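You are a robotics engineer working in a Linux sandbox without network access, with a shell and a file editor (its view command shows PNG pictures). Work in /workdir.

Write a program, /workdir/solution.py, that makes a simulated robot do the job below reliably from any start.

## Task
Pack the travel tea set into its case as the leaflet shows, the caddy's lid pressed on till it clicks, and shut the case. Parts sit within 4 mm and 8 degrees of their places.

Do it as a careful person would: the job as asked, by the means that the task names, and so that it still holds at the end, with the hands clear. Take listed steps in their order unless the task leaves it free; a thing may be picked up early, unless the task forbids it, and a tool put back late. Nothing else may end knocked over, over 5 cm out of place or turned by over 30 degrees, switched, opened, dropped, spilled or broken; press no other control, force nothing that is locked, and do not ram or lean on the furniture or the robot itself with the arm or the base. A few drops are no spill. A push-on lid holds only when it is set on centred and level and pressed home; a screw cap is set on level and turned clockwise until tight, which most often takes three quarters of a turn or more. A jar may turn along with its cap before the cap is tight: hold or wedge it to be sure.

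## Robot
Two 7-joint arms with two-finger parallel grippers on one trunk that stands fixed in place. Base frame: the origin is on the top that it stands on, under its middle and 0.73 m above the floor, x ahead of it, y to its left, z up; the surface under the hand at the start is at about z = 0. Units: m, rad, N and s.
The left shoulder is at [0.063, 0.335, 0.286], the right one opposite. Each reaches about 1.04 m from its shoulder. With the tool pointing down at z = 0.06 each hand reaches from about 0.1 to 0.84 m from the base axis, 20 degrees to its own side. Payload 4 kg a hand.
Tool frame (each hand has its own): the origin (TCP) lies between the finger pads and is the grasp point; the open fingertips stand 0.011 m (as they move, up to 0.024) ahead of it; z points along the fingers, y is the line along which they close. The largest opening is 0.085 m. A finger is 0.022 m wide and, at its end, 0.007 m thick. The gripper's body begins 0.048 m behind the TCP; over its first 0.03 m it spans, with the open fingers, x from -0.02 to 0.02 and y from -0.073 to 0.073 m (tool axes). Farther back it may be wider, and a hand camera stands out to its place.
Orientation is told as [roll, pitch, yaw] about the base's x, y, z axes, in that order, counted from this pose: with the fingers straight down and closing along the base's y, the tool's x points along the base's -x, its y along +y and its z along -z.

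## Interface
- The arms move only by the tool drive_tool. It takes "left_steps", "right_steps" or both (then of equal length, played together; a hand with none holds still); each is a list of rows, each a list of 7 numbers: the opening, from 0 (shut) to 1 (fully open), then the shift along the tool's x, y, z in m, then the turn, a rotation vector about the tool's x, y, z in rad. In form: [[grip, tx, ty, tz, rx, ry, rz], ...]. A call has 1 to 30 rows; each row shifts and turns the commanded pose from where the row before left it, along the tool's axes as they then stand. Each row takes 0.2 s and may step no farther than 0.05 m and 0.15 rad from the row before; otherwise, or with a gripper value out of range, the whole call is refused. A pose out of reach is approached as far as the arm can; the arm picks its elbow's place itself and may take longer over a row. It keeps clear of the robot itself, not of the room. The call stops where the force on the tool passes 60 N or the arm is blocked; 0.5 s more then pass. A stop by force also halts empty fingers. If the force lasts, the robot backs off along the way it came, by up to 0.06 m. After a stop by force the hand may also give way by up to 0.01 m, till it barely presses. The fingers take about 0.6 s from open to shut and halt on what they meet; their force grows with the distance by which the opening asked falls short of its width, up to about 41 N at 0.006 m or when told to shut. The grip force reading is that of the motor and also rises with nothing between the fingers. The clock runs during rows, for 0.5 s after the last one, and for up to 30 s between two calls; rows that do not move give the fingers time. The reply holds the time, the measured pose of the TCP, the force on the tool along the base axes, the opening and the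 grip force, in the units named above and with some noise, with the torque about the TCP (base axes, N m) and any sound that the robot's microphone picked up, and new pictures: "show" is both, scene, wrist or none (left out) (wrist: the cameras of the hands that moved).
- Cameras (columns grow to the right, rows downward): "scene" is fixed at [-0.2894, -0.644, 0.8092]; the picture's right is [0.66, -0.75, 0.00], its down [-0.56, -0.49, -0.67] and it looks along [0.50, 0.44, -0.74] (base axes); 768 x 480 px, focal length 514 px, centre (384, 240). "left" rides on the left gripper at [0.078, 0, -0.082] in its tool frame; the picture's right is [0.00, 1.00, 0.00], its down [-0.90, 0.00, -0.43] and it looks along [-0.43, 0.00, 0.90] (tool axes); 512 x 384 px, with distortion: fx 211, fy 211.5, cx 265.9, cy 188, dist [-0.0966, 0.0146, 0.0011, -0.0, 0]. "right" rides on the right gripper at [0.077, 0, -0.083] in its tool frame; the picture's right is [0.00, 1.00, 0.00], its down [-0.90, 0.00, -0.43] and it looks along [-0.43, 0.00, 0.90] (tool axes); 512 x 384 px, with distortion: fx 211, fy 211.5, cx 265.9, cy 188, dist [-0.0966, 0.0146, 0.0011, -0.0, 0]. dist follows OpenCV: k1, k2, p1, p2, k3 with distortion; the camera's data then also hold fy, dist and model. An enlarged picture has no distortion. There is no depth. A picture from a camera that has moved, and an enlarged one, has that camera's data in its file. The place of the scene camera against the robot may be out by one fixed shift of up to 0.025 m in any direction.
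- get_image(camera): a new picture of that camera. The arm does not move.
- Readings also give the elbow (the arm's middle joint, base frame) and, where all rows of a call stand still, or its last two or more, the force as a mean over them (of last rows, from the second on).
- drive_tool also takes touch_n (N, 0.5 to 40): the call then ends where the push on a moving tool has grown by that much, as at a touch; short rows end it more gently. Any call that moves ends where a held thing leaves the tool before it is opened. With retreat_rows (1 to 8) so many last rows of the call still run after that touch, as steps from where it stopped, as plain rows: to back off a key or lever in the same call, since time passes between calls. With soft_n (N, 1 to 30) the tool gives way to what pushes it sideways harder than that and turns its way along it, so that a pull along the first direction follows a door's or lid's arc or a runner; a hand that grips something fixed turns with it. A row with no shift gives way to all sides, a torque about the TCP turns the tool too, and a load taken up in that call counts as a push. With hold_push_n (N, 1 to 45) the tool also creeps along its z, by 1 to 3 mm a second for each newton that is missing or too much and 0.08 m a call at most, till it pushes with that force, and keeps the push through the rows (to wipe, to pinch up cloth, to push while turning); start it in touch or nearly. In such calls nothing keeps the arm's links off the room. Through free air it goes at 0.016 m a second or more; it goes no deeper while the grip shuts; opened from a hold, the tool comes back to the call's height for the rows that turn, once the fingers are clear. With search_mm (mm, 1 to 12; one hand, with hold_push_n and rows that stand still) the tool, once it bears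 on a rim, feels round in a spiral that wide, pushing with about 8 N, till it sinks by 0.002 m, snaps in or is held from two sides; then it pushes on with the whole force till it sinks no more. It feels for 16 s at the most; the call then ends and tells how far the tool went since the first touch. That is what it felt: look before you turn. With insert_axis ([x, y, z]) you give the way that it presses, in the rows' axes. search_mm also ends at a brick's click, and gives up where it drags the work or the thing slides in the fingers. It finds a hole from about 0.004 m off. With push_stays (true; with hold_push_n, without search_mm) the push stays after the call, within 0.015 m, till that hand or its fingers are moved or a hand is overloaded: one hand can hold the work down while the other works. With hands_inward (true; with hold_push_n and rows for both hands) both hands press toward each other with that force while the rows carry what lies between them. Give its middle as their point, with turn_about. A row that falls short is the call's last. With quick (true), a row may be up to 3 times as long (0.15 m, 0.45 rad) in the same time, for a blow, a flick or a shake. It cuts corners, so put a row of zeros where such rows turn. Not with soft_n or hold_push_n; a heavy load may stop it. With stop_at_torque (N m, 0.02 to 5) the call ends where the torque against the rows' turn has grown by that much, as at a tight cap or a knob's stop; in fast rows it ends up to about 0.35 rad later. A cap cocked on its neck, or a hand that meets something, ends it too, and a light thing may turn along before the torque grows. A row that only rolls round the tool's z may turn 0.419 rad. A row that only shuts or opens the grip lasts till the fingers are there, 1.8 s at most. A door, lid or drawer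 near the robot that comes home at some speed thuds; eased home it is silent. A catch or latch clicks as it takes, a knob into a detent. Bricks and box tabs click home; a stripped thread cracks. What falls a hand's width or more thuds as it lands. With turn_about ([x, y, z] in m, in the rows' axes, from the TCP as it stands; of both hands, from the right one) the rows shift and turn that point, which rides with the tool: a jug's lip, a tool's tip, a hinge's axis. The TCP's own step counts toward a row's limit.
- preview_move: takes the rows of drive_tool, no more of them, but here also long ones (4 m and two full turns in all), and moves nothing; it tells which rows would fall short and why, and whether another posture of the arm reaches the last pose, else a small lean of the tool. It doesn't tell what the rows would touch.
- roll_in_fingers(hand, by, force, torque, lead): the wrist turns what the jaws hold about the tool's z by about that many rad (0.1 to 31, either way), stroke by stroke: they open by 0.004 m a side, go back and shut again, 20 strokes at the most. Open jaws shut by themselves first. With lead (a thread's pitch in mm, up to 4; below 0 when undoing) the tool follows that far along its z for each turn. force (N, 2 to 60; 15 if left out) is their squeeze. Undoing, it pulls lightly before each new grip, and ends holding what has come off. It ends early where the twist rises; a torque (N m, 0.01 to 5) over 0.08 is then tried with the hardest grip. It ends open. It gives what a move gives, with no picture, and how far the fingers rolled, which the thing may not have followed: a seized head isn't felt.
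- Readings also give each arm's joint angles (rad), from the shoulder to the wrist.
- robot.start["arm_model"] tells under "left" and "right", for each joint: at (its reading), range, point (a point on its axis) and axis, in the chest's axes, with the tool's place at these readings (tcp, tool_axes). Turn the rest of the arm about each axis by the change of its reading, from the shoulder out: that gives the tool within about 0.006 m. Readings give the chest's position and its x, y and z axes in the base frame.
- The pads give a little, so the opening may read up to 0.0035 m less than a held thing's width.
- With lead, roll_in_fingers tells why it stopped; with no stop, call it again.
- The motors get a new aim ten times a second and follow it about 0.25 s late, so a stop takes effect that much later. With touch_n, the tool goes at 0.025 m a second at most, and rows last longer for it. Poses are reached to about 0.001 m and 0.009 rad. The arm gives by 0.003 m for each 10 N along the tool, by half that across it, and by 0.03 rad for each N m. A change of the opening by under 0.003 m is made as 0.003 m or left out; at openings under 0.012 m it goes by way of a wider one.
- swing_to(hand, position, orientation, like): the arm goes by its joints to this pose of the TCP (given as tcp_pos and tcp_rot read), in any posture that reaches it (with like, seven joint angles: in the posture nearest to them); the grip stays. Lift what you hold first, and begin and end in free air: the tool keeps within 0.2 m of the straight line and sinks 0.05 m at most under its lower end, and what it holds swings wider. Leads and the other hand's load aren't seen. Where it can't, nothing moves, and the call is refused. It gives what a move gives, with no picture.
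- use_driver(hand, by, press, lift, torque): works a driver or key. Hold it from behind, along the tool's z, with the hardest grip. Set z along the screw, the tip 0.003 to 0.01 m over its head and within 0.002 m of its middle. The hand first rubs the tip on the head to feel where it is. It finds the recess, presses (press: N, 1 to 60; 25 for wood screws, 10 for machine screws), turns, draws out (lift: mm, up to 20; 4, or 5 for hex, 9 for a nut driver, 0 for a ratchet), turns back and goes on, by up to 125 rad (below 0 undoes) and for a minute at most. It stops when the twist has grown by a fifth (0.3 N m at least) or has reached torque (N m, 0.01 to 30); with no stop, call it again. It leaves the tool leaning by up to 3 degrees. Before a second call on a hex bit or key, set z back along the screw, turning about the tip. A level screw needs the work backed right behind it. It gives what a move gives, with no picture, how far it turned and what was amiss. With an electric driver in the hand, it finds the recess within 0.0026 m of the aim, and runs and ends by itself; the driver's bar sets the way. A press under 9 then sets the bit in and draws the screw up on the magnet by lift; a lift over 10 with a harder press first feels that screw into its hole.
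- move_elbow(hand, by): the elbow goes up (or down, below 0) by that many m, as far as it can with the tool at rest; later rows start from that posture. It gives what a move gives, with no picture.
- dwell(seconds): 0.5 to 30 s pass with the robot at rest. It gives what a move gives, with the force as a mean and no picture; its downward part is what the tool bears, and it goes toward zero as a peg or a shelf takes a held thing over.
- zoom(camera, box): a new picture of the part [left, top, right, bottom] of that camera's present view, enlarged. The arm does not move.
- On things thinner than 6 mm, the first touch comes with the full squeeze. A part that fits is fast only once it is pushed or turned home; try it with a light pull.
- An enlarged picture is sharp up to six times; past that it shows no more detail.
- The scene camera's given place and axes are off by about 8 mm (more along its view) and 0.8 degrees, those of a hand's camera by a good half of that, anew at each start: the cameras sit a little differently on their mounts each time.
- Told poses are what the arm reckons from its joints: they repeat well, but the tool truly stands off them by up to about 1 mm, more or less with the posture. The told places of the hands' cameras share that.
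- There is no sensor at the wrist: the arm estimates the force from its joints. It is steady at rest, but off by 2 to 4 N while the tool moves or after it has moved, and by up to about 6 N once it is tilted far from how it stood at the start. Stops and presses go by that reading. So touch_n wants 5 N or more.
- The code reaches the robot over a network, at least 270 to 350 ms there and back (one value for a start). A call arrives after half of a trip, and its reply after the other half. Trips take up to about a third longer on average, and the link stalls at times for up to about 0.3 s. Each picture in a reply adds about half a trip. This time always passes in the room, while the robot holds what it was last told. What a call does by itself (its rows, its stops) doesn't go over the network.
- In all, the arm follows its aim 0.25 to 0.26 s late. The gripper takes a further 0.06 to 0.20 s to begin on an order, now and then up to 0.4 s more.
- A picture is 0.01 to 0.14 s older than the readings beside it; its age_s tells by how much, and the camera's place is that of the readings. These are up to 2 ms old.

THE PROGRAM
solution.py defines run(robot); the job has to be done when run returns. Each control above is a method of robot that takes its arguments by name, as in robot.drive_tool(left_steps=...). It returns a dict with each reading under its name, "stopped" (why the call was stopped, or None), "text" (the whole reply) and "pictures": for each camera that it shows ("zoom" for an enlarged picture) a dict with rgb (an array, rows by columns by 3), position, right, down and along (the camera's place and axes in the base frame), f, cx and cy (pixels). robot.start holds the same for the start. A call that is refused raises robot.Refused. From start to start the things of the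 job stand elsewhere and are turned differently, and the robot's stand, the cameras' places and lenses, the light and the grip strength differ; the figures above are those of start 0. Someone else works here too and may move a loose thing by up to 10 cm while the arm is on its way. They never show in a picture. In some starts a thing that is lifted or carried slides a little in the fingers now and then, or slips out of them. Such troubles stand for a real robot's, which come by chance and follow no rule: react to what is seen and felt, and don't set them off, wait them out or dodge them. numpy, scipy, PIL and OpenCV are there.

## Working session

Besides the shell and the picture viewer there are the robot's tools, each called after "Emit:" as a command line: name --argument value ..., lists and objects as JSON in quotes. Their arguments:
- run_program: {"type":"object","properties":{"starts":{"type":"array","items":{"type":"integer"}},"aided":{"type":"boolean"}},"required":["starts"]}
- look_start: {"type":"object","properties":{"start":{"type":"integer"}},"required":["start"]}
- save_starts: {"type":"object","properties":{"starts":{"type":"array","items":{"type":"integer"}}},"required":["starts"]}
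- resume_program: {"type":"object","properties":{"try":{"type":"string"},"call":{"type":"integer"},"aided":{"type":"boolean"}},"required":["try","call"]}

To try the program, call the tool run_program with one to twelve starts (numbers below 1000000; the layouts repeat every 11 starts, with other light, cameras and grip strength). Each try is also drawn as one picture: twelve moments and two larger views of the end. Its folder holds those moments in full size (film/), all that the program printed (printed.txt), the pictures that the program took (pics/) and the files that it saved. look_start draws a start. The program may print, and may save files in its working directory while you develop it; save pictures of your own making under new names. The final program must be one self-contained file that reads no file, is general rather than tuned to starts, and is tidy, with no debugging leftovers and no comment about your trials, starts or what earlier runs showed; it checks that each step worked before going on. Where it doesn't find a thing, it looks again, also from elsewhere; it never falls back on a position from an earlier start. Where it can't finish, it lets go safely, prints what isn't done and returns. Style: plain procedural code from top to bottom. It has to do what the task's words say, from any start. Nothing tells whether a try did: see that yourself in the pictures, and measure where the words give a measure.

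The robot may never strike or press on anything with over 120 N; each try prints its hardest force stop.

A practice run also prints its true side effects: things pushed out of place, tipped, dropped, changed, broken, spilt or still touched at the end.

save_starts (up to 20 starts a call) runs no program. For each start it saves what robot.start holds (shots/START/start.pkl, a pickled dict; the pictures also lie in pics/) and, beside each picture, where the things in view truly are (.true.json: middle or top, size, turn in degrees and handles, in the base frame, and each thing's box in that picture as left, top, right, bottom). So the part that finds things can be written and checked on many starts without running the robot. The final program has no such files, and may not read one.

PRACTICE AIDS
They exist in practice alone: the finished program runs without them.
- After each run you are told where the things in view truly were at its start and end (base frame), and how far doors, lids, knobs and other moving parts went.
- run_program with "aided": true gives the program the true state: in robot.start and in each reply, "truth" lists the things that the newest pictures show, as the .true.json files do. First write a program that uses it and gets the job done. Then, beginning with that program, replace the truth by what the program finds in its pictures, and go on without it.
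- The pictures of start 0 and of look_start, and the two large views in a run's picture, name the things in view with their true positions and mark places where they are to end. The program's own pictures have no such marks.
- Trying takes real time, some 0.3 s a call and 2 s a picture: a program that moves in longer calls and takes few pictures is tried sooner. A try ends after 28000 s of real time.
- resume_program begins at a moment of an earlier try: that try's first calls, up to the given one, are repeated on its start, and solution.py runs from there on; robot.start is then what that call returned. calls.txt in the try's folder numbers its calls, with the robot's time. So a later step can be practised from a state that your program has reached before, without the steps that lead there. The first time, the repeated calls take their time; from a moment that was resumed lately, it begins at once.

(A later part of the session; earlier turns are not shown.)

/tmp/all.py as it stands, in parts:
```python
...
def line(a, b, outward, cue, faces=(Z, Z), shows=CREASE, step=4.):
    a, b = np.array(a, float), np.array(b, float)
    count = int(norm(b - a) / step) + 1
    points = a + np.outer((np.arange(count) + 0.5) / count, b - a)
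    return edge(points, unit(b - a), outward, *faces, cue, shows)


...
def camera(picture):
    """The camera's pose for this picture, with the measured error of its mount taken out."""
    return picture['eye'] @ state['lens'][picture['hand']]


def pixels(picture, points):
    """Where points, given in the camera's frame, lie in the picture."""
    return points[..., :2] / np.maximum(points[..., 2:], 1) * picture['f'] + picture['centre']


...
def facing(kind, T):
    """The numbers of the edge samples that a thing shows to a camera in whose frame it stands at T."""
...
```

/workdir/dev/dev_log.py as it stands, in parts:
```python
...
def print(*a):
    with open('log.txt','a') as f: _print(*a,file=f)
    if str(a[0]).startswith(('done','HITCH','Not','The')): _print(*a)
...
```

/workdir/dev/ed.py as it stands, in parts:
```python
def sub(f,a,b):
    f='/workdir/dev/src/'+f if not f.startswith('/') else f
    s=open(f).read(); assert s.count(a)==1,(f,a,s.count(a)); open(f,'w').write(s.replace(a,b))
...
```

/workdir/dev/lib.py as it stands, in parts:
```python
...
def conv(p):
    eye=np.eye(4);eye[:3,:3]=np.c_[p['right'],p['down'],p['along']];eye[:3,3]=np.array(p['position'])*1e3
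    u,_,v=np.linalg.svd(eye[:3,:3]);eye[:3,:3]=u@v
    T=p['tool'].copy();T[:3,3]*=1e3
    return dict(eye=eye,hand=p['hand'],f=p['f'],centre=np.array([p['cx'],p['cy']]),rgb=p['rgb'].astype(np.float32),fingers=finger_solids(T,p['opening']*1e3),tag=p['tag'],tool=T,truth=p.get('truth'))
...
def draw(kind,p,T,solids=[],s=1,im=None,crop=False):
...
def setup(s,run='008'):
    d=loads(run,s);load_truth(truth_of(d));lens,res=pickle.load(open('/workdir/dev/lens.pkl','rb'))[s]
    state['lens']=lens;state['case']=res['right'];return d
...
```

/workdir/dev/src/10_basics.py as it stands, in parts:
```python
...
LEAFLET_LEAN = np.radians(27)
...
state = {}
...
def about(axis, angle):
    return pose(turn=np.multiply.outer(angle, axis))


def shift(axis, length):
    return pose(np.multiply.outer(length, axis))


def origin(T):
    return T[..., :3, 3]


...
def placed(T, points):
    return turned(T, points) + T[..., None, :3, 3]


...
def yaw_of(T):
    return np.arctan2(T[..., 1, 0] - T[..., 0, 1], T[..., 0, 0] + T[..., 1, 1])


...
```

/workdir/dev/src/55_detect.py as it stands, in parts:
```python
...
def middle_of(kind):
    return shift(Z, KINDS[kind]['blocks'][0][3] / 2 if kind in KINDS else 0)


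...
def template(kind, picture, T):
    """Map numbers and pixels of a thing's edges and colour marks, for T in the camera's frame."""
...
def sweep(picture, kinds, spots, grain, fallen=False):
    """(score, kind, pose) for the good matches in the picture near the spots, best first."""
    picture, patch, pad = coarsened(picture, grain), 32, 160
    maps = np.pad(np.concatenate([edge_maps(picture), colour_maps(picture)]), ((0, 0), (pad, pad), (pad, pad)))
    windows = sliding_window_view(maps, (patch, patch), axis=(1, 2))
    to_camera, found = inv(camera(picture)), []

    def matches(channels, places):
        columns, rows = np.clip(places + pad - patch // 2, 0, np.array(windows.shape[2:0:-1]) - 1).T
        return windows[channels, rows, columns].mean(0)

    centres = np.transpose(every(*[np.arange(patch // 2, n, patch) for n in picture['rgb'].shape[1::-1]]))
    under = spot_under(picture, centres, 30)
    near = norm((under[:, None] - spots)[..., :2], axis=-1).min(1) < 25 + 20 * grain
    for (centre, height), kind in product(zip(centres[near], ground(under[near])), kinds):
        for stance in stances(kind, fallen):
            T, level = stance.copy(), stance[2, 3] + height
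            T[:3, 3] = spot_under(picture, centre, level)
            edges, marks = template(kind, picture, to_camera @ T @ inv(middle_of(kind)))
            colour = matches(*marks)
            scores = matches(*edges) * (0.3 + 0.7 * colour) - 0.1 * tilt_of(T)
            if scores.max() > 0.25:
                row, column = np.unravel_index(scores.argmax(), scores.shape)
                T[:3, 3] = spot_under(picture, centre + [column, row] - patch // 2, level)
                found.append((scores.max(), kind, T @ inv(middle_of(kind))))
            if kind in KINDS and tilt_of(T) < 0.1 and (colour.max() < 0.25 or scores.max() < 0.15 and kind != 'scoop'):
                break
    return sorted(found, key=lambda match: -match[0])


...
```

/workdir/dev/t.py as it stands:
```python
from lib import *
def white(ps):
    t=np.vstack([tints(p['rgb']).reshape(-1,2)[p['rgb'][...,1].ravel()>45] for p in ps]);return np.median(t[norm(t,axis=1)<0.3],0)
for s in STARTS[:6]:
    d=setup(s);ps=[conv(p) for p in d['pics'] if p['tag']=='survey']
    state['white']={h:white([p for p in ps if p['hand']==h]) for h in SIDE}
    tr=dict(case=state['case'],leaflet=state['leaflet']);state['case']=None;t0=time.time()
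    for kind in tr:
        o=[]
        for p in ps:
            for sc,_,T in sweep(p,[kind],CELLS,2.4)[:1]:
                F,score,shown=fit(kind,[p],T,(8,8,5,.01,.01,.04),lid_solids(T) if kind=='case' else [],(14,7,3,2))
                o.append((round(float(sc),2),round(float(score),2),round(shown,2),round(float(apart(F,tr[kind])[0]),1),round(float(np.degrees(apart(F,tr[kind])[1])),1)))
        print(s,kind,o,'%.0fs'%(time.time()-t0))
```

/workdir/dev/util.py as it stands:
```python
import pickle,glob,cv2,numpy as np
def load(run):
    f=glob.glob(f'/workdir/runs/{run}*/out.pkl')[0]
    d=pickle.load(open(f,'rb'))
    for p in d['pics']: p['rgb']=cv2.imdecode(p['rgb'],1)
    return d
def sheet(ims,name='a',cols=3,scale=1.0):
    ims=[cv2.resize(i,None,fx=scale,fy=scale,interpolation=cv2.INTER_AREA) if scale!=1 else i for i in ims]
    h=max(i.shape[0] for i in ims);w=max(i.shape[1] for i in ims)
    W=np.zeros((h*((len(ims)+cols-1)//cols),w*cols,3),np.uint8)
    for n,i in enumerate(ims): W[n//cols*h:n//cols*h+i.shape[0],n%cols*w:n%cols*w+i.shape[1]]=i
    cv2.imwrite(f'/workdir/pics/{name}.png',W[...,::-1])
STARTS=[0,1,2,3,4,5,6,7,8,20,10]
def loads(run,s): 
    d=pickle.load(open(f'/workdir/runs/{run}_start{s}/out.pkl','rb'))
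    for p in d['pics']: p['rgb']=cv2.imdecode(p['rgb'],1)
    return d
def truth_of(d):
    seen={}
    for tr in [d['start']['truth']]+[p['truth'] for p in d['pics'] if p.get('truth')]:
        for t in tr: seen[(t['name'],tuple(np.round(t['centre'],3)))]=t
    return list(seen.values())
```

```bash
cd /workdir/dev; cat src/80_pack.py src/85_shut.py; cat dev_log.py dev_run2.py lib.py ed.py
```

```text
# ---------------------------------------------------------------- packing

def forget(part, fallen=False):
    """Strikes a part off the known ones, so that it is looked for again near where it was."""
    state['parts'] = [other for other in state['parts'] if other is not part]
    state['packed'] = {number: other for number, other in state['packed'].items() if other is not part}
    state['missed'] = (origin(part['pose']), fallen)


def held_solids():
    return part_solids(state['load']['kind'], tool_pose() @ state['load']['pose']) if state['load'] else []


def measure(part, pictures, spreads, widths=(7, 3, 1)):
    """Refines a standing part's pose. Returns False, leaving it as it was, if the pictures don't show it there."""
    kind, T = part['kind'], part['pose']
    T, score, shown = fit(kind, pictures, T, spreads, scenery(part) + held_solids(), widths, T @ middle_of(kind))
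    note('measure', kind, pictures, T, part['pose'], score, shown)
    if score > 0.5:
        part['pose'] = T
    return score > 0.5


def measure_case(pictures):
    """Refines the case's pose as the working hand sees it."""
    pictures = pictures + [look(around('case', state['case'], 10))]
    case, score, shown = fit('case', pictures, levelled(state['case']), (4, 4, 1, 0.003, 0.003, 0.02),
                             scenery('case') + held_solids())
    note('case', 'case', pictures, case, state['case'], score, shown)
    if score < 0.4:
        state['astray'] = True
        raise RuntimeError('the case is not where it was')
    shift_case(case)


def measure_load(picture):
    """Refines how the held part sits between the fingers. Returns False if the picture doesn't tell."""
    load, tool = state['load'], tool_pose()
    kind = load['kind']
    pads = tool @ shift(Z, fingertip(KINDS[kind]['width']) - 6)

    def tried(T):
        return fit(kind, [picture], T, (3, 0.5, 3, 0.03, 0.1, 0.06), [], (7, 3, 1, 1), pads)

    T, score, shown = tried(tool @ load['pose'])
    if score < 0.65:
        slides = pose(np.transpose(every((-7, 0, 7), [0], (-4, 5)))[:, None], np.outer((-0.6, -0.3, 0, 0.3, 0.6), Y))
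        starts = pads @ slides.reshape(-1, 4, 4) @ inv(pads) @ tool @ load['pose']
        T, score, shown = max([(T, score + 0.05, shown)] + [tried(start) for start in starts], key=lambda result: result[1])
    note('load', kind, [picture], T, tool @ load['pose'], score, shown)
    if score > 0.45:
        load['pose'] = inv(tool) @ T
    return score > 0.45


def seat_of(number):
    """Where the step's part is to stand, and how far it goes in below the rim."""
    _, spot, rim, host = STEPS[number]
    seat = state['case'] @ pose(spot)
    if host is not None:
        seat = pose((origin(state['packed'][host]['pose']) - origin(seat)) * [1, 1, 0]) @ seat
    return seat, rim - spot[2]


def nearest_turn(kind, T, like):
    """T, turned in a way that leaves the part the same, as near as may be to the other pose."""
    if KINDS[kind]['same'] == 0:
        return T @ about(Z, yaw_of(inv(T) @ like))
    turns = T @ same_turns(kind)
    return turns[np.argmin(apart(turns, like)[1])]


def look_again(part):
    """Measures a loose part anew from close by. Returns whether it stands much as it was thought to."""
    kind, before = part['kind'], part['pose']
    picture = look(around(kind, before, 22))
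    rating, _, T = recognise(picture, [kind], centre_of(kind, before), part['fallen'], part)[0]
    note('again', kind, [picture], nearest_turn(kind, T, before), before, rating, 1)
    if rating < 0.45:
        forget(part, part['fallen'])
        raise RuntimeError(f'the {kind} is not where it was')
    part['pose'] = nearest_turn(kind, T, before)
    distance, angle = apart(part['pose'], before)
    return distance < 8 and angle < 0.12


def grasp(part, hold):
    """Takes the part from where the hand stands backed off from it, and lifts it."""
    kind, tool = part['kind'], part['pose'] @ hold
    glide(backed_off(tool, 35))
    met = glide(tool, 5., touch_n=10)
    if (met or not measure(part, [look(around(kind, part['pose'], 10))], (1.5, 1.5, 1.5, 0.03, 0.03, 0.03), (3, 1))
            or abs(set_grip(0) - KINDS[kind]['width']) > 4):
        set_grip(wide_opening(kind))
        glide(backed_off(tool), 5.)
        forget(part, part['fallen'])
        raise RuntimeError(f'the {kind} could not be gripped')
    forget(part)
    seen = inv(tool_pose()) @ part['pose']
    state['load'] = dict(kind=kind, pose=shift(Y, -(seen @ hold)[1, 3]) @ seen)
    clear = shift(Z, 4 + 22 * (ground(origin(part['pose'])[None])[0] > BOARD_TOP)) @ tool
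    glide(clear, 4.)
    glide(lifted(clear))


def fetch(number):
    """Picks up a part for this step by the hold that best suits its seat, else by one that serves to set it aside."""
    kind, (seat, depth) = STEPS[number][0], seat_of(number)
    loose = [part for part in state['parts'] if part['kind'] == kind and not part['packed']]
    ways = [(*way, part) for part in loose for way in best_holds(part, seat, depth)]
    if not any(way[0] < 14 for way in ways):
        ways += [(cost + 12, *way, part) for part in loose for cost, *way in best_holds(part, None, 0)]
    for cost, hand, hold, part in sorted(ways, key=lambda way: way[0])[:12]:
        take_hand(hand)
        set_grip(wide_opening(kind))
        print('FETCH', kind, hand, round(cost, 1), round(np.degrees(tilt_of(part['pose'] @ hold))))
        if travel(backed_off(part['pose'] @ hold)):
            if look_again(part) and np.isfinite(pick_cost(hand, part, (part['pose'] @ hold)[None])[0]):
                grasp(part, hold)
            return
    raise RuntimeError(f'there is no way to take the {kind}')


def hover(seats, depth):
    """Carries the held part to above the best of these seats; returns that seat's number, or None."""
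    load, hand = state['load'], state['hand']
    tools = seats @ inv(load['pose'])
    costs = seat_cost(hand, load, tools, depth)[0] + 0.2 * detour(hand, tools)
    for best in np.argsort(costs)[:4]:
        if np.isfinite(costs[best]) and travel(shift(Z, depth + 16) @ tools[best]):
            return best
    return None


def let_go():
    """Opens the fingers, backs off, and returns the part as it was left."""
    kind, tool = state['load']['kind'], aim()
    part = dict(kind=kind, pose=tool_pose() @ state['load']['pose'], packed=False, fallen=False)
    state['parts'].append(part)
    state['load'] = None
    set_grip(loose_opening(kind))
    glide(backed_off(tool, 20), 5.)
    glide(backed_off(tool))
    return part


def steady(place):
    """Brings the held part down to the place in short steps. Returns the shift that makes up for the arm's mean error."""
    load, errors = state['load'], []
    for height in (9, 6, 3, 0):
        step = shift(Z, height) @ place
        glide(step @ inv(load['pose']), 5.)
        errors.append(origin(tool_pose() @ load['pose']) - origin(step))
    return pose(-np.mean(errors, axis=0))


def lower(seat, depth):
    """Lowers the held part into its seat. Returns False, with the part lifted again, if it catches."""
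    load = state['load']
    tool = seat @ inv(load['pose'])
    cost, drop = (values[0] for values in seat_cost(state['hand'], load, tool[None], depth))
    if drop > 10:
        return False
    told = steady(shift(Z, depth + 5) @ seat) @ tool
    print('   bias', (origin(told) - origin(tool)).round(1), np.degrees(turn_of(tool_pose() @ inv(tool))).round(1))
    glide(shift(Z, depth + 2.5) @ told)
    for _ in range(3):
        met = glide(shift(Z, drop + 0.5) @ told, 2.5, touch_n=12)
        height = tool_pose()[2, 3] - tool[2, 3]
        print('LOWER #%d' % _calls[0], load['kind'], 'drop', drop, 'left', round(height - drop, 1), bool(met), np.round(origin(tool_pose()) - origin(tool), 1), reading('wrist_force'))
        if height < drop + 3.5:
            return True
        if height > depth - 1.5:
            break
        glide(shift(Z, 2) @ aim())
    glide(shift(Z, depth + 16) @ told, 5.)
    return False


def press(spot, most):
    """Presses down on the spot with shut fingertips till something snaps home or the force is that many N.
    Returns whether a sound was heard."""
    hand, balls = state['hand'], gripper_balls(0)
    yaw, lean = every(np.radians(np.arange(0, 360, 15)), np.radians(np.arange(-32, 33, 8)))
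    tips = np.c_[-9 * np.sign(lean), 0 * lean, fingertip(0) + 0 * lean]
    tools = pose(spot) @ about(Z, yaw) @ about(Y, lean) @ FINGERS_DOWN @ pose(-tips)
    above = shift(Z, 22) @ tools
    costs = strain(*room(hand, shift(Z, 9) @ tools, balls[balls[:, 2] < -10], solids_for(hand)), 10)
    costs += strain(*room(hand, above, balls, solids_for(hand)), 8) + 10 * np.abs(lean) + 0.2 * detour(hand, above)
    set_grip(0)
    for best in np.argsort(costs)[:4]:
        if np.isfinite(costs[best]) and travel(above[best]):
            rest, heard = reading('wrist_force')[2], None
            glide(shift(Z, -10) @ tools[best], 2., touch_n=6)
            for _ in range(20):
                heard = heard or state['now']['heard']
                print('PRESS', np.round(origin(tool_pose()) - origin(tools[best]), 1), reading('wrist_force'), heard)
                if heard or reading('wrist_force')[2] - rest > most or glide(shift(Z, -1.5) @ aim(), 1.):
                    break
            heard = heard or state['now']['heard']
            glide(shift(Z, 25) @ above[best], 6.)
            return bool(heard)
    raise RuntimeError('there is no way to press from above')


def check_seated(number, part):
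    """Counts the step as done if a picture shows the part in its seat; else the part is loose again."""
    kind = part['kind']
    picture = look(around(kind, part['pose'], 30))
    if measure(part, [picture], (1.5, 1.5, 2, 0.03, 0.03, 0.05)):
        if kind == 'pitcher':
            part['pose'] = turn_spout(kind, [picture], part['pose'], scenery(part))
        seat = nearest_turn(kind, state['case'] @ pose(STEPS[number][1]), part['pose'])
        distance, angle = apart(part['pose'] @ middle_of(kind), seat @ middle_of(kind))
        off = inv(seat) @ part['pose']
        print('SEATED', kind, np.round(origin(off), 1), np.round(np.degrees(turn_of(off)), 1))
        if distance < 3.5 and angle < 0.12:
            part['packed'], state['packed'][number] = True, part
            return
    forget(part, True)
    raise RuntimeError(f'the {kind} does not sit in its place')


def deliver(number):
    """Puts the held part into its seat; one that can't get there as it is held is set aside."""
    load, host = state['load'], state['packed'].get(STEPS[number][3])
    kind, (seat, depth) = load['kind'], seat_of(number)
    best = hover(seat @ same_turns(kind), depth)
    for _ in range(0 if best is None else 4):
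        turn = same_turns(kind)[best]
        close = look(np.vstack([around(kind, T, 10) for T in (seat @ turn, tool_pose() @ load['pose'])]))
        if not measure_load(close):
            break
        measure_case([close])
        if host:
            measure(host, [close], (1, 1, 0.1, 0.005, 0.005, 0.01), (3, 1))
        seat = seat_of(number)[0]
        if lower(seat @ turn, depth):
            part = let_go()
            part['pose'] = seat @ turn
            return check_seated(number, part)
    set_aside(number)


def free_spots():
    """Plain spots between the known things, with room for a part and the fingers."""
    things = [shoulder(hand) for hand in SIDE] + [origin(state['case'])] + state['stood']
    hull = cv2.convexHull(np.float32(things)[:, :2])
    spots = np.array([spot for spot in state['plain'].values()
                      if cv2.pointPolygonTest(hull, spot[:2].tolist(), True) > -10]).reshape(-1, 3)
    return spots[clearance((spots + 22 * Z)[:, None], 0., scenery(), 55.) >= 55]


def set_aside(number):
    """Stands the held part on a free place from which it can be taken by a better hold."""
    load, (seat, depth) = state['load'], seat_of(number)
    here, spots, found = origin(tool_pose()), free_spots(), []
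    measure_load(look(around(load['kind'], tool_pose() @ load['pose'], 15)))
    turns = about(Z, yaw_of(seat) + np.arange(24) * np.pi / 12)
    while len(spots) and len(found) < 24 and not any(cost < 8 for cost, _ in found):
        spot = spots[np.argmin(norm(spots - here, axis=1) + norm(spots - origin(seat), axis=1))]
        spots = spots[norm(spots - spot, axis=1) > 70]
        places = pose(spot) @ turns
        costs = seat_cost(state['hand'], load, places @ inv(load['pose']), 8)[0]
        groups = np.arange(24).reshape(6 if KINDS[load['kind']]['same'] else 1, -1)
        for k in [group[np.argmin(costs[group])] for group in groups if np.isfinite(costs[group]).any()]:
            ways = best_holds(dict(load, pose=places[k]), seat, depth)
            found.append((costs[k] + ways[0][0] if ways else 1000 + costs[k], places[k]))
    for cost, place in sorted(found, key=lambda way: way[0])[:5]:
        if hover(place[None], 8) is not None:
            print('ASIDE', round(cost, 1), origin(place))
            measure_load(look(around(load['kind'], tool_pose() @ load['pose'], 15)))
            tool = place @ inv(load['pose'])
            glide(shift(Z, 14) @ tool)
            glide(tool, 2., touch_n=7)
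            let_go()
            return
    raise RuntimeError(f"there is no free place for the {load['kind']}")


def press_caddy_lid(number):
    """Presses the caddy's lid on till it clicks."""
    lid = state['packed'][number]
    state['clicked'] = press(origin(lid['pose'] @ shift(Z, 16)), 52)
    if not state['clicked']:
        raise RuntimeError("the caddy's lid did not click")


# ---------------------------------------------------------------- shutting the case

def view_case():
    """Takes the working hand to where it has a good view into the case, and measures the case from there."""
    hand, case = state['hand'], state['case']
    tools = np.vstack([viewpoints(hand, origin(case), *span)[:40] for span in ((230, 330), (330, 550))])
    seen = in_view(hand, tools, placed(case, look_of('case')[0][::20, 0]), scenery('case'))
    costs = 0.05 * detour(hand, tools) + apart(tools, case)[0] / 1000 - seen.mean(1)
    if not any(travel(tools[best]) for best in np.argsort(costs)[:6]):
        raise RuntimeError('there is no view of the case')
    measure_case([])


def measure_lid(angles):
    """Finds the lid's angle, near one of those given, in a new picture. Returns False if it doesn't show there."""
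    picture = look(np.vstack([around('lid', lid_frame(state['case'], angle), 15) for angle in angles]))

    def tried(angle):
        numbers, score, shown = adjust('lid', [picture], lambda n, p: inv(camera(p)) @ lid_frame(
            state['case'] @ pose((*n[1:3], 0), n[3] * Z), angle + n[0]), (0.03, 2, 2, 0.01), scenery('lid'), (7, 3, 1))
        return score, angle + numbers[0], numbers, shown

    score, angle, numbers, shown = max(map(tried, angles), key=lambda result: result[0])
    note('lid', 'lid', [picture], lid_frame(state['case'] @ pose((*numbers[1:3], 0), numbers[3] * Z), angle), lid_frame(state['case'], 0), score, shown)
    if score > 0.4:
        state['lid'] = max(angle, 0)
    return score > 0.4


def swing_lid():
    """Pinches the lid's tab, leads the lid down onto its catch and lets go."""
    ways = lid_swings()
    if not ways:
        raise RuntimeError("there is no way to take the lid's tab")
    take_hand(ways[0][1])
    view_case()
    for number, part in list(state['packed'].items()):
        if not any(STEPS[later][3] == number for later in state['packed']):
            check_seated(number, part)
    set_grip(44)
    for cost, hand, tools, last in [way for way in lid_swings() if way[1] == state['hand']][:6]:
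        if travel(backed_off(tools[0])):
            print('SWING', hand, round(cost, 1), np.degrees(last))
            measure_lid([state['lid']])
            glide(backed_off(tools[0], 25))
            if glide(tools[0], 4., touch_n=8) or abs(set_grip(0) - 32) > 4:
                set_grip(44)
                glide(backed_off(tools[0]))
                raise RuntimeError("the lid's tab could not be gripped")
            met = drive(between(tools, 5., 0.05)[1:], touch_n=25)
            print('SWUNG', met, reading('wrist_force'), reading('opening'), state['now']['heard'])
            set_grip(44)
            state['lid'] = np.radians(2.5)
            glide(backed_off(aim(), 25), 5.)
            glide(shift(Z, 20) @ backed_off(aim(), 45))
            return
    raise RuntimeError("there is no way to the lid's tab")


def shut_case():
    if state['lid'] > 0.2:
        swing_lid()
    heard = press(origin(lid_frame(state['case'], state['lid']) @ pose((0, -62, 87))), 52)
    measure_lid([0, 0.04])
    print('SHUT', heard, np.degrees(state['lid']))
    state['shut'] = heard
    if not heard:
        raise RuntimeError('the catch did not click')


# ---------------------------------------------------------------- the job

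def next_move():
    """Does whatever is due next: finding things, a step of the leaflet, or shutting the case."""
    due = [number for number in range(len(STEPS)) if number not in state['packed']]
    lid_step = [step[0] for step in STEPS].index('caddy lid')
    if state['astray']:
        find_landmarks()
        state['astray'] = False
    elif len(state['calibrated']) < len(SIDE):
        calibrate(other_hand(state['hand']) if state['hand'] in state['calibrated'] else state['hand'])
    elif state['load']:
        deliver(due[0])
    elif missing():
        search()
        state['stood'] += [origin(part['pose']) for part in state['parts']]
    elif lid_step not in due and not state['clicked']:
        press_caddy_lid(lid_step)
    elif due:
        fetch(due[0])
    else:
        shut_case()


def run(robot):
    begin(robot)
    state.update(astray=True, clicked=False, shut=False, stood=[])
    work(robot)


def work(robot):
    done, rounds = 0, 0
    while not state['shut'] and rounds < 18:
        try:
            next_move()
        except (RuntimeError, robot.Refused) as hitch:
            print('HITCH #%d' % _calls[0], hitch)
        done, rounds = max(done, len(state['packed'])), 0 if len(state['packed']) > done else rounds + 1
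    park()


# ---- dev
_print=print
def print(*a):
    with open('log.txt','a') as f: _print(*a,file=f)
    if str(a[0]).startswith(('done','HITCH','Not','The')): _print(*a)
import pickle, json, time as _time
np.set_printoptions(precision=2, suppress=True, linewidth=200)
NAMES={'little clay pot':('pot',23.5),'infuser basket':('infuser',16),'clay pot lid':('pot lid',12.2),'glass tea pitcher':('pitcher',31),'small tea caddy':('caddy',28),'caddy lid':('caddy lid',8),'small clay cup':('cup',16),'bamboo tea scoop':('scoop',7.5)}
state['log']=[]; _notes=[]; _calls=[0]
_call=call; _snaps={}
def snapshot():
    s={k:v for k,v in state.items() if k not in('robot','now','log','wide','plain')}
    s['wide']={h:{k:v for k,v in p.items() if k!='rgb'} for h,p in state['wide'].items()}
    return pickle.dumps(s)
def restore(robot,blob,n):
    import base64
    state.update(pickle.loads(base64.b64decode(blob)),robot=robot,now=robot.start); _calls[0]=n
def call(control, **arguments):
    _snaps[_calls[0]]=snapshot()
    r=_call(control, **arguments); _calls[0]+=1
    state['log'].append(r['text'])
    with open('texts.txt','a') as f: f.write(f'#{_calls[0]} {control} '+json.dumps({k:(len(v) if k.endswith('steps') else v) for k,v in arguments.items()})+'\n'+'\n'.join(t for t in r['text'].split('\n') if not t.startswith(('truth','chest',other_hand(state['hand'])+'_')))+'\n')
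    return r
_look=look
def look(points):
    p=_look(points); p['tool']=tool_pose(); p['opening']=1000*reading('opening'); p['truth']=state['now'].get('truth'); p['call']=_calls[0]; _pics.append(p); p['id']=len(_pics)-1
    return p
_pics=[]
def note(what,kind,pictures,T,before,score,shown):
    d=inv(before)@T
    print('  ',what,kind,'#%d'%_calls[0],'pic',[p['id'] for p in pictures],origin(d).round(1),np.degrees(turn_of(d)).round(1),'score %.2f shown %.2f'%(score,shown))
    _notes.append(dict(what=what,kind=kind,pics=[p['id'] for p in pictures],T=T,before=before,score=score,state=snapshot()))
def dump():
    pickle.dump(dict(notes=_notes,snaps=_snaps,pics=[dict(p,rgb=cv2.imencode('.png',p['rgb'].astype(np.uint8))[1]) for p in _pics]),open('out.pkl','wb'))
def load_truth(tr):
    bs=[t for t in tr if 'board' in t['name']]
    boards=[pose(np.array(t['centre'])*1e3,Z*np.radians(t.get('yaw',0))) for t in bs]
    state['parts']=[]
    for t in tr:
        c=np.array(t['centre'])*1e3;yaw=np.radians(t.get('yaw',0))
        if t['name']=='travel tea case': state['case']=pose(c*[1,1,0],Z*yaw)
        elif 'leaflet' in t['name']: state['leaflet']=pose(c*[1,1,0],Z*yaw)@shift(Y,-96.5)
        elif t['name'] in NAMES:
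            k,h=NAMES[t['name']];i=np.argmin([norm(origin(b)-c) for b in boards]);b=boards[i]
            l=origin(inv(b)@pose(c));a=np.argmax(np.abs(l[:2])-np.array(bs[i]['size'][:2])*500);out=b[:3,a]*np.sign(l[a])
            state['parts'].append(dict(kind=k,pose=pose(c,np.cross(Z,out)*np.radians(t.get('tilt',0)))@about(Z,yaw)@shift(Z,-h),packed=False))
    x,y=every(np.arange(120,480,20.),np.arange(-640,340,20.));P=np.c_[x,y,0*x]
    g=np.min([gap(P+4*Z,block(b,t['size'][0]*500,t['size'][1]*500,-500,500)) for b,t in zip(boards,bs)],0)
    P[:,2]=8*(g<0);state['plain']=list(P[np.abs(g)>35])
_run=run
def run(robot):
    try: _run(robot)
    finally:
        dump(); print('done',len(state['packed']),state.get('clicked'),state.get('shut'),'t',state['now']['time_s'],'calls',_calls[0],'pics',len(_pics))
import glob,json,time,sys,pickle
exec(compile(''.join(open(f).read() for f in sorted(glob.glob('/workdir/dev/src/*.py'))),'/tmp/all.py','exec'))
open('/tmp/all.py','w').write(''.join(open(f).read() for f in sorted(glob.glob('/workdir/dev/src/*.py'))))
from util import load,loads,sheet,truth_of,STARTS
np.set_printoptions(precision=2,suppress=True,linewidth=200)
NAMES={'little clay pot':('pot',23.5),'infuser basket':('infuser',16),'clay pot lid':('pot lid',12.2),'glass tea pitcher':('pitcher',31),'small tea caddy':('caddy',28),'caddy lid':('caddy lid',8),'small clay cup':('cup',16),'bamboo tea scoop':('scoop',7.5)}
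MID={k:h for k,h in NAMES.values()}
def conv(p):
    eye=np.eye(4);eye[:3,:3]=np.c_[p['right'],p['down'],p['along']];eye[:3,3]=np.array(p['position'])*1e3
    u,_,v=np.linalg.svd(eye[:3,:3]);eye[:3,:3]=u@v
    T=p['tool'].copy();T[:3,3]*=1e3
    return dict(eye=eye,hand=p['hand'],f=p['f'],centre=np.array([p['cx'],p['cy']]),rgb=p['rgb'].astype(np.float32),fingers=finger_solids(T,p['opening']*1e3),tag=p['tag'],tool=T,truth=p.get('truth'))
def load_truth(tr):
    bs=[t for t in tr if 'board' in t['name']]
    boards=[pose(np.array(t['centre'])*1e3,Z*np.radians(t.get('yaw',0))) for t in bs]
    state.update(parts=[],load=None,hand='left',lid=LID_OPEN,aim={h:rest_pose(h) for h in SIDE},leaflet=None)
    for t in tr:
        c=np.array(t['centre'])*1e3;yaw=np.radians(t.get('yaw',0))
        if t['name']=='travel tea case': state['case']=pose(c*[1,1,0],Z*yaw)
        elif 'leaflet' in t['name']: state['leaflet']=pose(c*[1,1,0],Z*yaw)@shift(Y,-96.5)
        elif t['name'] in NAMES:
            k,h=NAMES[t['name']];i=np.argmin([norm(origin(b)-c) for b in boards]);b=boards[i]
            l=origin(inv(b)@pose(c));a=np.argmax(np.abs(l[:2])-np.array(bs[i]['size'][:2])*500);out=b[:3,a]*np.sign(l[a])
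            state['parts'].append(dict(kind=k,pose=pose(c,np.cross(Z,out)*np.radians(t.get('tilt',0)))@about(Z,yaw)@shift(Z,-h),packed=False,truth=t))
def draw(kind,p,T,solids=[],s=1,im=None,crop=False):
    if im is None: im=cv2.resize((255*(p['rgb']/255)**0.7).astype(np.uint8),None,fx=s,fy=s,interpolation=cv2.INTER_CUBIC)
    C=inv(camera(p))@T;e,_=shown_edges(kind,p,C,solids)
    if len(e)<3: return im
    a,o,st,px=edge_peaks(p,moved(C,e),1);w,_=agreement(o,st,0.2+0.4*px)
    U=(pixels(p,placed(C,e[:,0]))+0.5)*s-0.5
    for u,ww in zip(U,w): cv2.circle(im,tuple((u*16).astype(int)),14,(0,255,0) if ww>0.5 else (255,0,0),-1,cv2.LINE_AA,4)
    if crop:
        c=(U.min(0)+U.max(0))/2;r=(U.max(0)-U.min(0)).max()*0.58
        im=cv2.warpAffine(im,np.array([[crop/2/r,0,crop/2-c[0]*crop/2/r],[0,crop/2/r,crop/2-c[1]*crop/2/r]]),(crop,crop),flags=cv2.INTER_CUBIC)
    return im
def setup(s,run='008'):
    d=loads(run,s);load_truth(truth_of(d));lens,res=pickle.load(open('/workdir/dev/lens.pkl','rb'))[s]
    state['lens']=lens;state['case']=res['right'];return d
def part_pics(d,part):
    t=part['truth'];o=[]
    for p in d['pics']:
        if p['tag'].startswith('part '+t['name']):
            c=conv(p);u=pixels(c,placed(inv(camera(c)),np.array([t['centre']])*1e3))[0]
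            if norm(u-[256,192])<70: o.append(c)
    return o
def sub(f,a,b):
    f='/workdir/dev/src/'+f if not f.startswith('/') else f
    s=open(f).read(); assert s.count(a)==1,(f,a,s.count(a)); open(f,'w').write(s.replace(a,b))
def cut(f,a,b,new):
    f='/workdir/dev/src/'+f if not f.startswith('/') else f
    s=open(f).read(); assert s.count(a)==1,(f,a,s.count(a)); i=s.index(a); j=s.index(b,i+1) if b else len(s); open(f,'w').write(s[:i]+new+s[j:])
```

```bash
cd /workdir/dev; python - <<'P'
from ed import *
sub('55_detect.py',"""            edges, marks = template(kind, picture, to_camera @ T @ inv(middle_of(kind)))
            colour""","""            seen = to_camera @ T @ inv(middle_of(kind))
            if not len(facing(kind, seen)):
                continue
            edges, marks = template(kind, picture, seen)
            colour""")
P
time python t.py
```

```text
0 case [(0.86, 0.8, 0.92, 1.3, 0.2), (0.94, 0.62, 1.0, 0.9, 0.6), (0.32, 0.7, 0.52, 0.6, 0.2)] 7s
0 leaflet [(0.82, 0.75, 0.95, 5.3, 0.8), (0.75, 0.72, 0.97, 3.9, 1.2), (0.41, 0.31, 1.0, 260.9, 89.2), (0.53, 0.52, 1.0, 956.3, 90.1)] 12s
1 case [(0.94, 0.87, 1.0, 0.5, 0.5), (0.92, 0.8, 0.97, 0.1, 0.4)] 7s
1 leaflet [(0.9, 0.65, 1.0, 4.4, 0.8), (0.46, 0.61, 0.66, 7.8, 2.0), (0.47, 0.0, 0.0, 322.7, 96.0), (0.38, 0.53, 0.98, 1067.6, 87.1)] 12s
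2 case [(0.95, 0.82, 1.0, 0.6, 0.7), (0.95, 0.76, 1.0, 0.3, 0.4)] 6s
2 leaflet [(0.58, 0.0, 0.0, 296.5, 93.0), (0.48, 0.34, 0.9, 562.7, 14.3), (0.47, 0.0, 0.0, 369.4, 78.0), (0.34, 0.58, 0.99, 1110.2, 86.9)] 11s
3 case [(0.73, 0.89, 0.84, 1.9, 0.2), (0.9, 0.73, 1.0, 0.8, 0.5), (0.33, 0.82, 0.53, 1.2, 0.2)] 7s
3 leaflet [(0.33, 0.72, 0.55, 3.6, 0.8), (0.83, 0.65, 1.0, 4.7, 1.1), (0.48, 0.23, 1.0, 255.1, 179.1), (0.53, 0.55, 1.0, 830.9, 87.0)] 12s
4 case [(0.69, 0.91, 0.83, 2.1, 0.3), (0.94, 0.74, 1.0, 0.9, 0.6), (0.27, 0.85, 0.49, 1.9, 0.3)] 7s
4 leaflet [(0.41, 0.53, 1.0, 16.7, 179.4), (0.5, 0.47, 1.0, 100.1, 179.5), (0.55, 0.37, 0.74, 373.7, 180.0), (0.51, 0.56, 1.0, 970.4, 87.1)] 12s
5 case [(0.89, 0.8, 1.0, 1.2, 0.9), (0.94, 0.76, 1.0, 0.2, 0.4)] 7s
5 leaflet [(0.55, 0.75, 0.76, 5.0, 0.3), (0.77, 0.71, 1.0, 3.3, 0.9), (0.48, 0.44, 1.0, 207.2, 86.5), (0.44, 0.53, 1.0, 885.4, 92.1)] 12s
real	1m12.375s
user	1m12.321s
sys	0m0.191s
```

```bash
cd /workdir/dev; cat > t2.py <<'P'
from lib import *
ims=[]
for s in [0,2,4]:
    d=setup(s);ps=[conv(p) for p in d['pics'] if p['tag']=='survey']
    print(s,origin(state['leaflet']),np.degrees(yaw_of(state['leaflet'])),[(p['hand'],origin(p['tool']).round()) for p in ps])
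    for p in ps[:3]: ims.append(draw('leaflet',p,state['leaflet']))
sheet(ims,3)
P
python t2.py; grep -n "def sheet" -A8 util.py
```

```text
0 [390.5 171.    0. ] -89.99999999999999 [('left', array([247., 270., 377.])), ('left', array([247.,  -0., 377.])), ('right', array([ 248., -280.,  377.])), ('right', array([ 248., -580.,  377.]))]
2 [516.63 272.95   0.  ] -87.0 [('left', array([248., 270., 377.])), ('left', array([247.,  -0., 377.])), ('right', array([ 248., -280.,  377.])), ('right', array([ 248., -581.,  378.]))]
4 [508.63 170.95   0.  ] -87.0 [('left', array([247., 270., 377.])), ('left', array([247.,  -0., 377.])), ('right', array([ 248., -280.,  377.])), ('right', array([ 248., -580.,  377.]))]
7:def sheet(ims,name='a',cols=3,scale=1.0):
8-    ims=[cv2.resize(i,None,fx=scale,fy=scale,interpolation=cv2.INTER_AREA) if scale!=1 else i for i in ims]
9-    h=max(i.shape[0] for i in ims);w=max(i.shape[1] for i in ims)
10-    W=np.zeros((h*((len(ims)+cols-1)//cols),w*cols,3),np.uint8)
11-    for n,i in enumerate(ims): W[n//cols*h:n//cols*h+i.shape[0],n%cols*w:n%cols*w+i.shape[1]]=i
12-    cv2.imwrite(f'/workdir/pics/{name}.png',W[...,::-1])
13-STARTS=[0,1,2,3,4,5,6,7,8,20,10]
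14-def loads(run,s): 
15-    d=pickle.load(open(f'/workdir/runs/{run}_start{s}/out.pkl','rb'))
```

View /workdir/pics/a.png

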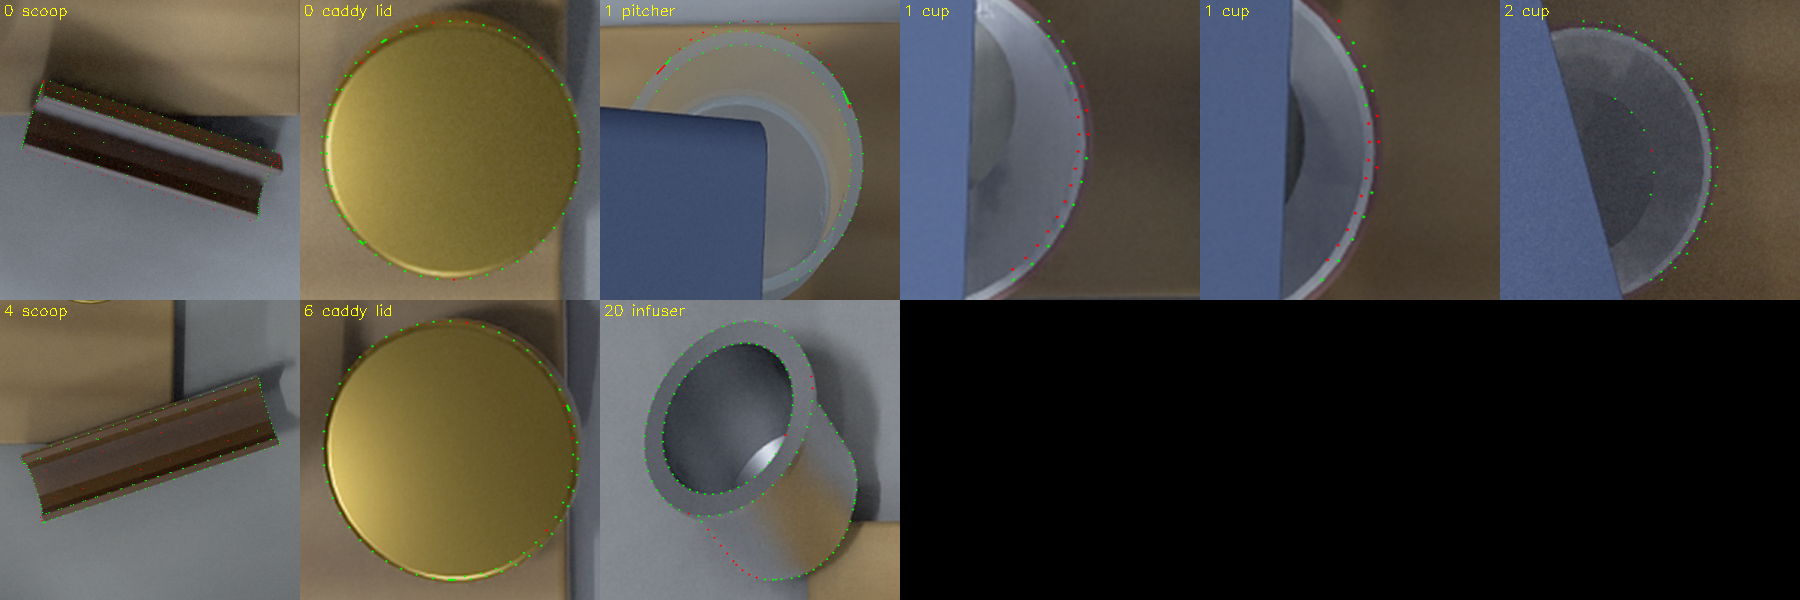

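View /workdir/pics/3.png

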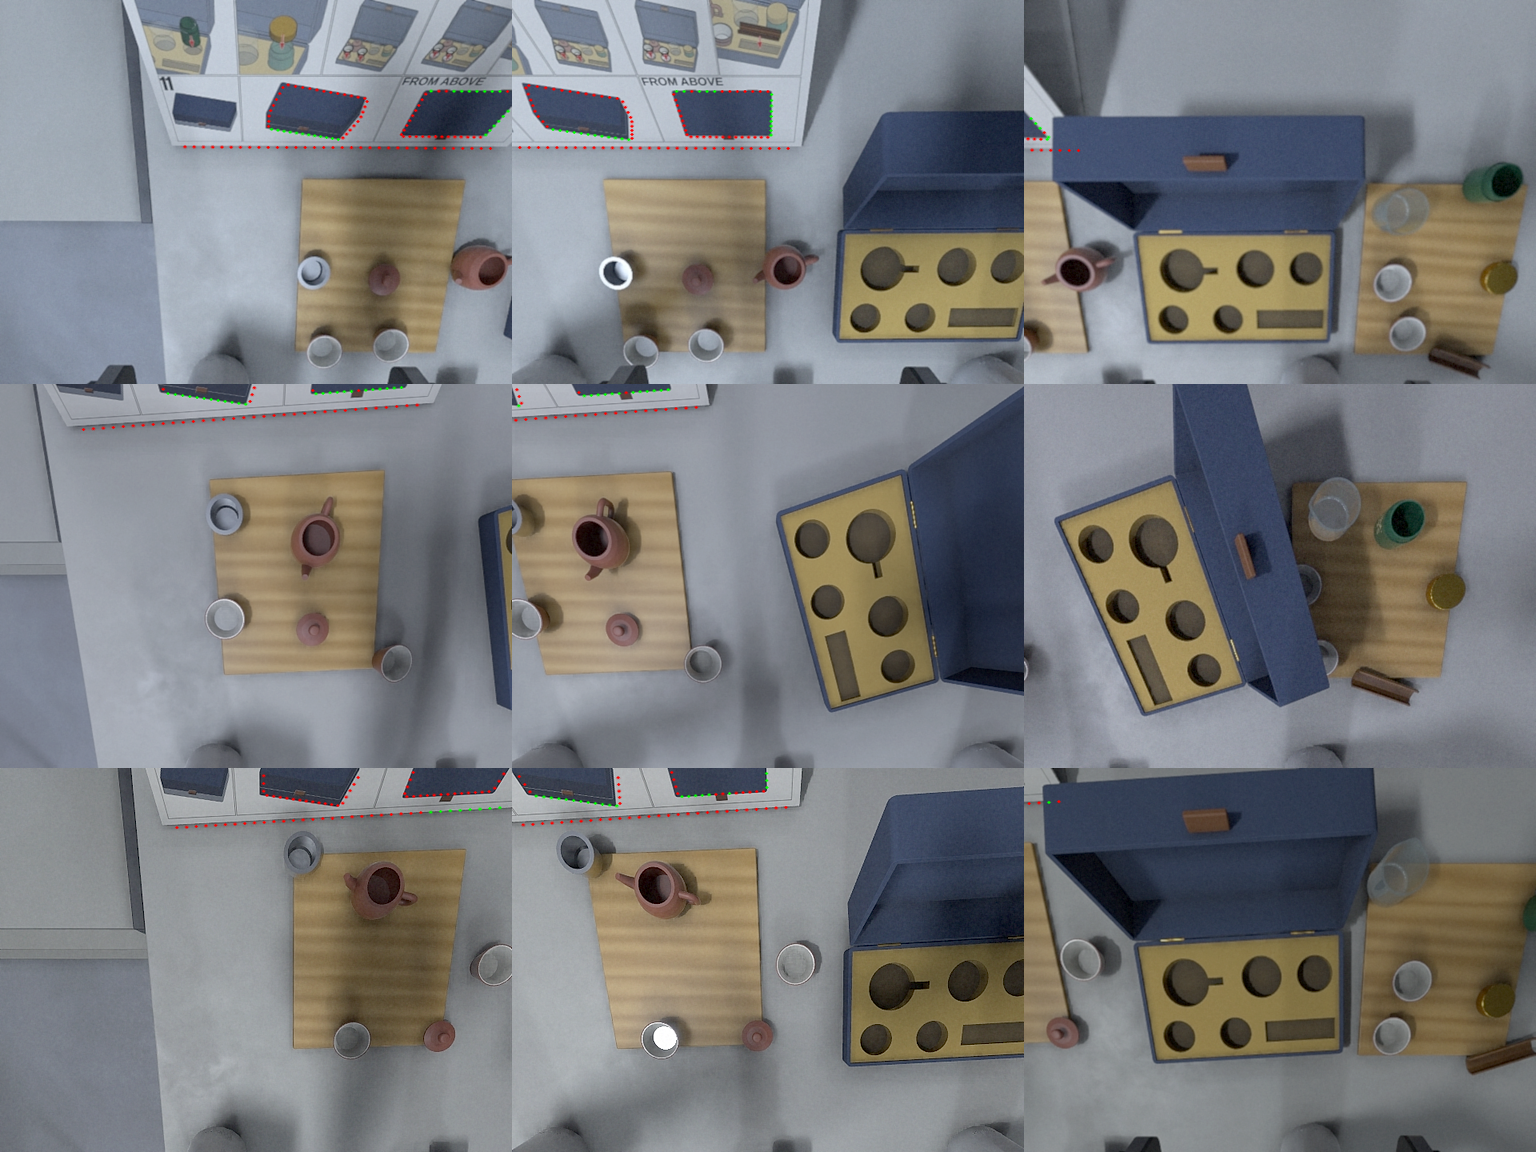

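```bash
cd /workdir/dev; cat > t2.py <<'P'
from lib import *
ims=[]
for s,k in [(0,0),(0,1),(5,1),(3,1)]:
    d=setup(s);ps=[conv(p) for p in d['pics'] if p['tag']=='survey'];p=ps[k]
    F=state['leaflet']@shift(Y,3)@about(X,np.pi/2-LEAFLET_LEAN)
    x,y=np.meshgrid(np.arange(-220,220,0.5),np.arange(140,-20,-0.5))
    U=pixels(p,placed(inv(camera(p))@F,np.c_[x.ravel(),y.ravel(),0*x.ravel()])).reshape(*x.shape,2).astype(np.float32)
    im=cv2.remap(p['rgb'],U,None,cv2.INTER_CUBIC).clip(0,255).astype(np.uint8)
    for gx in range(-200,201,50): cv2.line(im,((gx+220)*2,270),((gx+220)*2,290),(255,0,0))
    for gy in range(0,121,20): cv2.line(im,(430,(140-gy)*2),(450,(140-gy)*2),(255,0,0))
    ims.append(im)
    from scipy import ndimage as N
    m=N.binary_opening(N.binary_fill_holes(im[...,0]<0.6*np.median(im[...,0][im[...,0]>0])),iterations=5);L,n=N.label(m)
    for i in range(1,n+1):
        c=max(cv2.findContours((L==i).astype(np.uint8),cv2.RETR_EXTERNAL,cv2.CHAIN_APPROX_NONE)[0],key=len)
        a=cv2.approxPolyDP(c,5,True)[:,0];a=np.c_[a[:,0]/2-220,140-a[:,1]/2]
        if cv2.contourArea(c)>3000 and a[:,1].min()>5 and a[:,1].max()<110: print(s,k,a.round().astype(int).tolist())
sheet(ims,'a',2)
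P
python t2.py
```

```text
0 0 [[-76, 90], [-92, 52], [-92, 31], [-2, 12], [1, 17], [-6, 20], [4, 24], [12, 50], [12, 70]]
0 0 [[-188, 73], [-196, 52], [-194, 40], [-174, 36], [-168, 38], [-138, 28], [-134, 32], [-126, 52], [-128, 65], [-182, 76]]
0 1 [[-77, 90], [-94, 52], [-94, 31], [-6, 11], [-2, 17], [-6, 20], [0, 24], [10, 48], [10, 70]]
0 1 [[70, 78], [71, 18], [112, 18], [116, 11], [124, 11], [128, 18], [172, 20], [169, 82], [84, 82]]
5 1 [[-78, 88], [-94, 50], [-94, 28], [-5, 9], [0, 17], [-6, 20], [2, 23], [10, 46], [12, 69]]
5 1 [[172, 78], [158, 82], [72, 80], [70, 18], [114, 16], [118, 10], [124, 10], [130, 16], [171, 16]]
3 1 [[-76, 90], [-92, 52], [-92, 31], [-3, 12], [0, 17], [-6, 20], [2, 23], [12, 48], [12, 71]]
3 1 [[70, 78], [72, 18], [115, 18], [119, 12], [126, 11], [130, 18], [174, 20], [174, 74], [170, 82], [85, 82]]
3 1 [[-188, 75], [-197, 52], [-194, 40], [-170, 38], [-165, 32], [-162, 34], [-137, 30], [-126, 54], [-128, 66], [-184, 78]]
```

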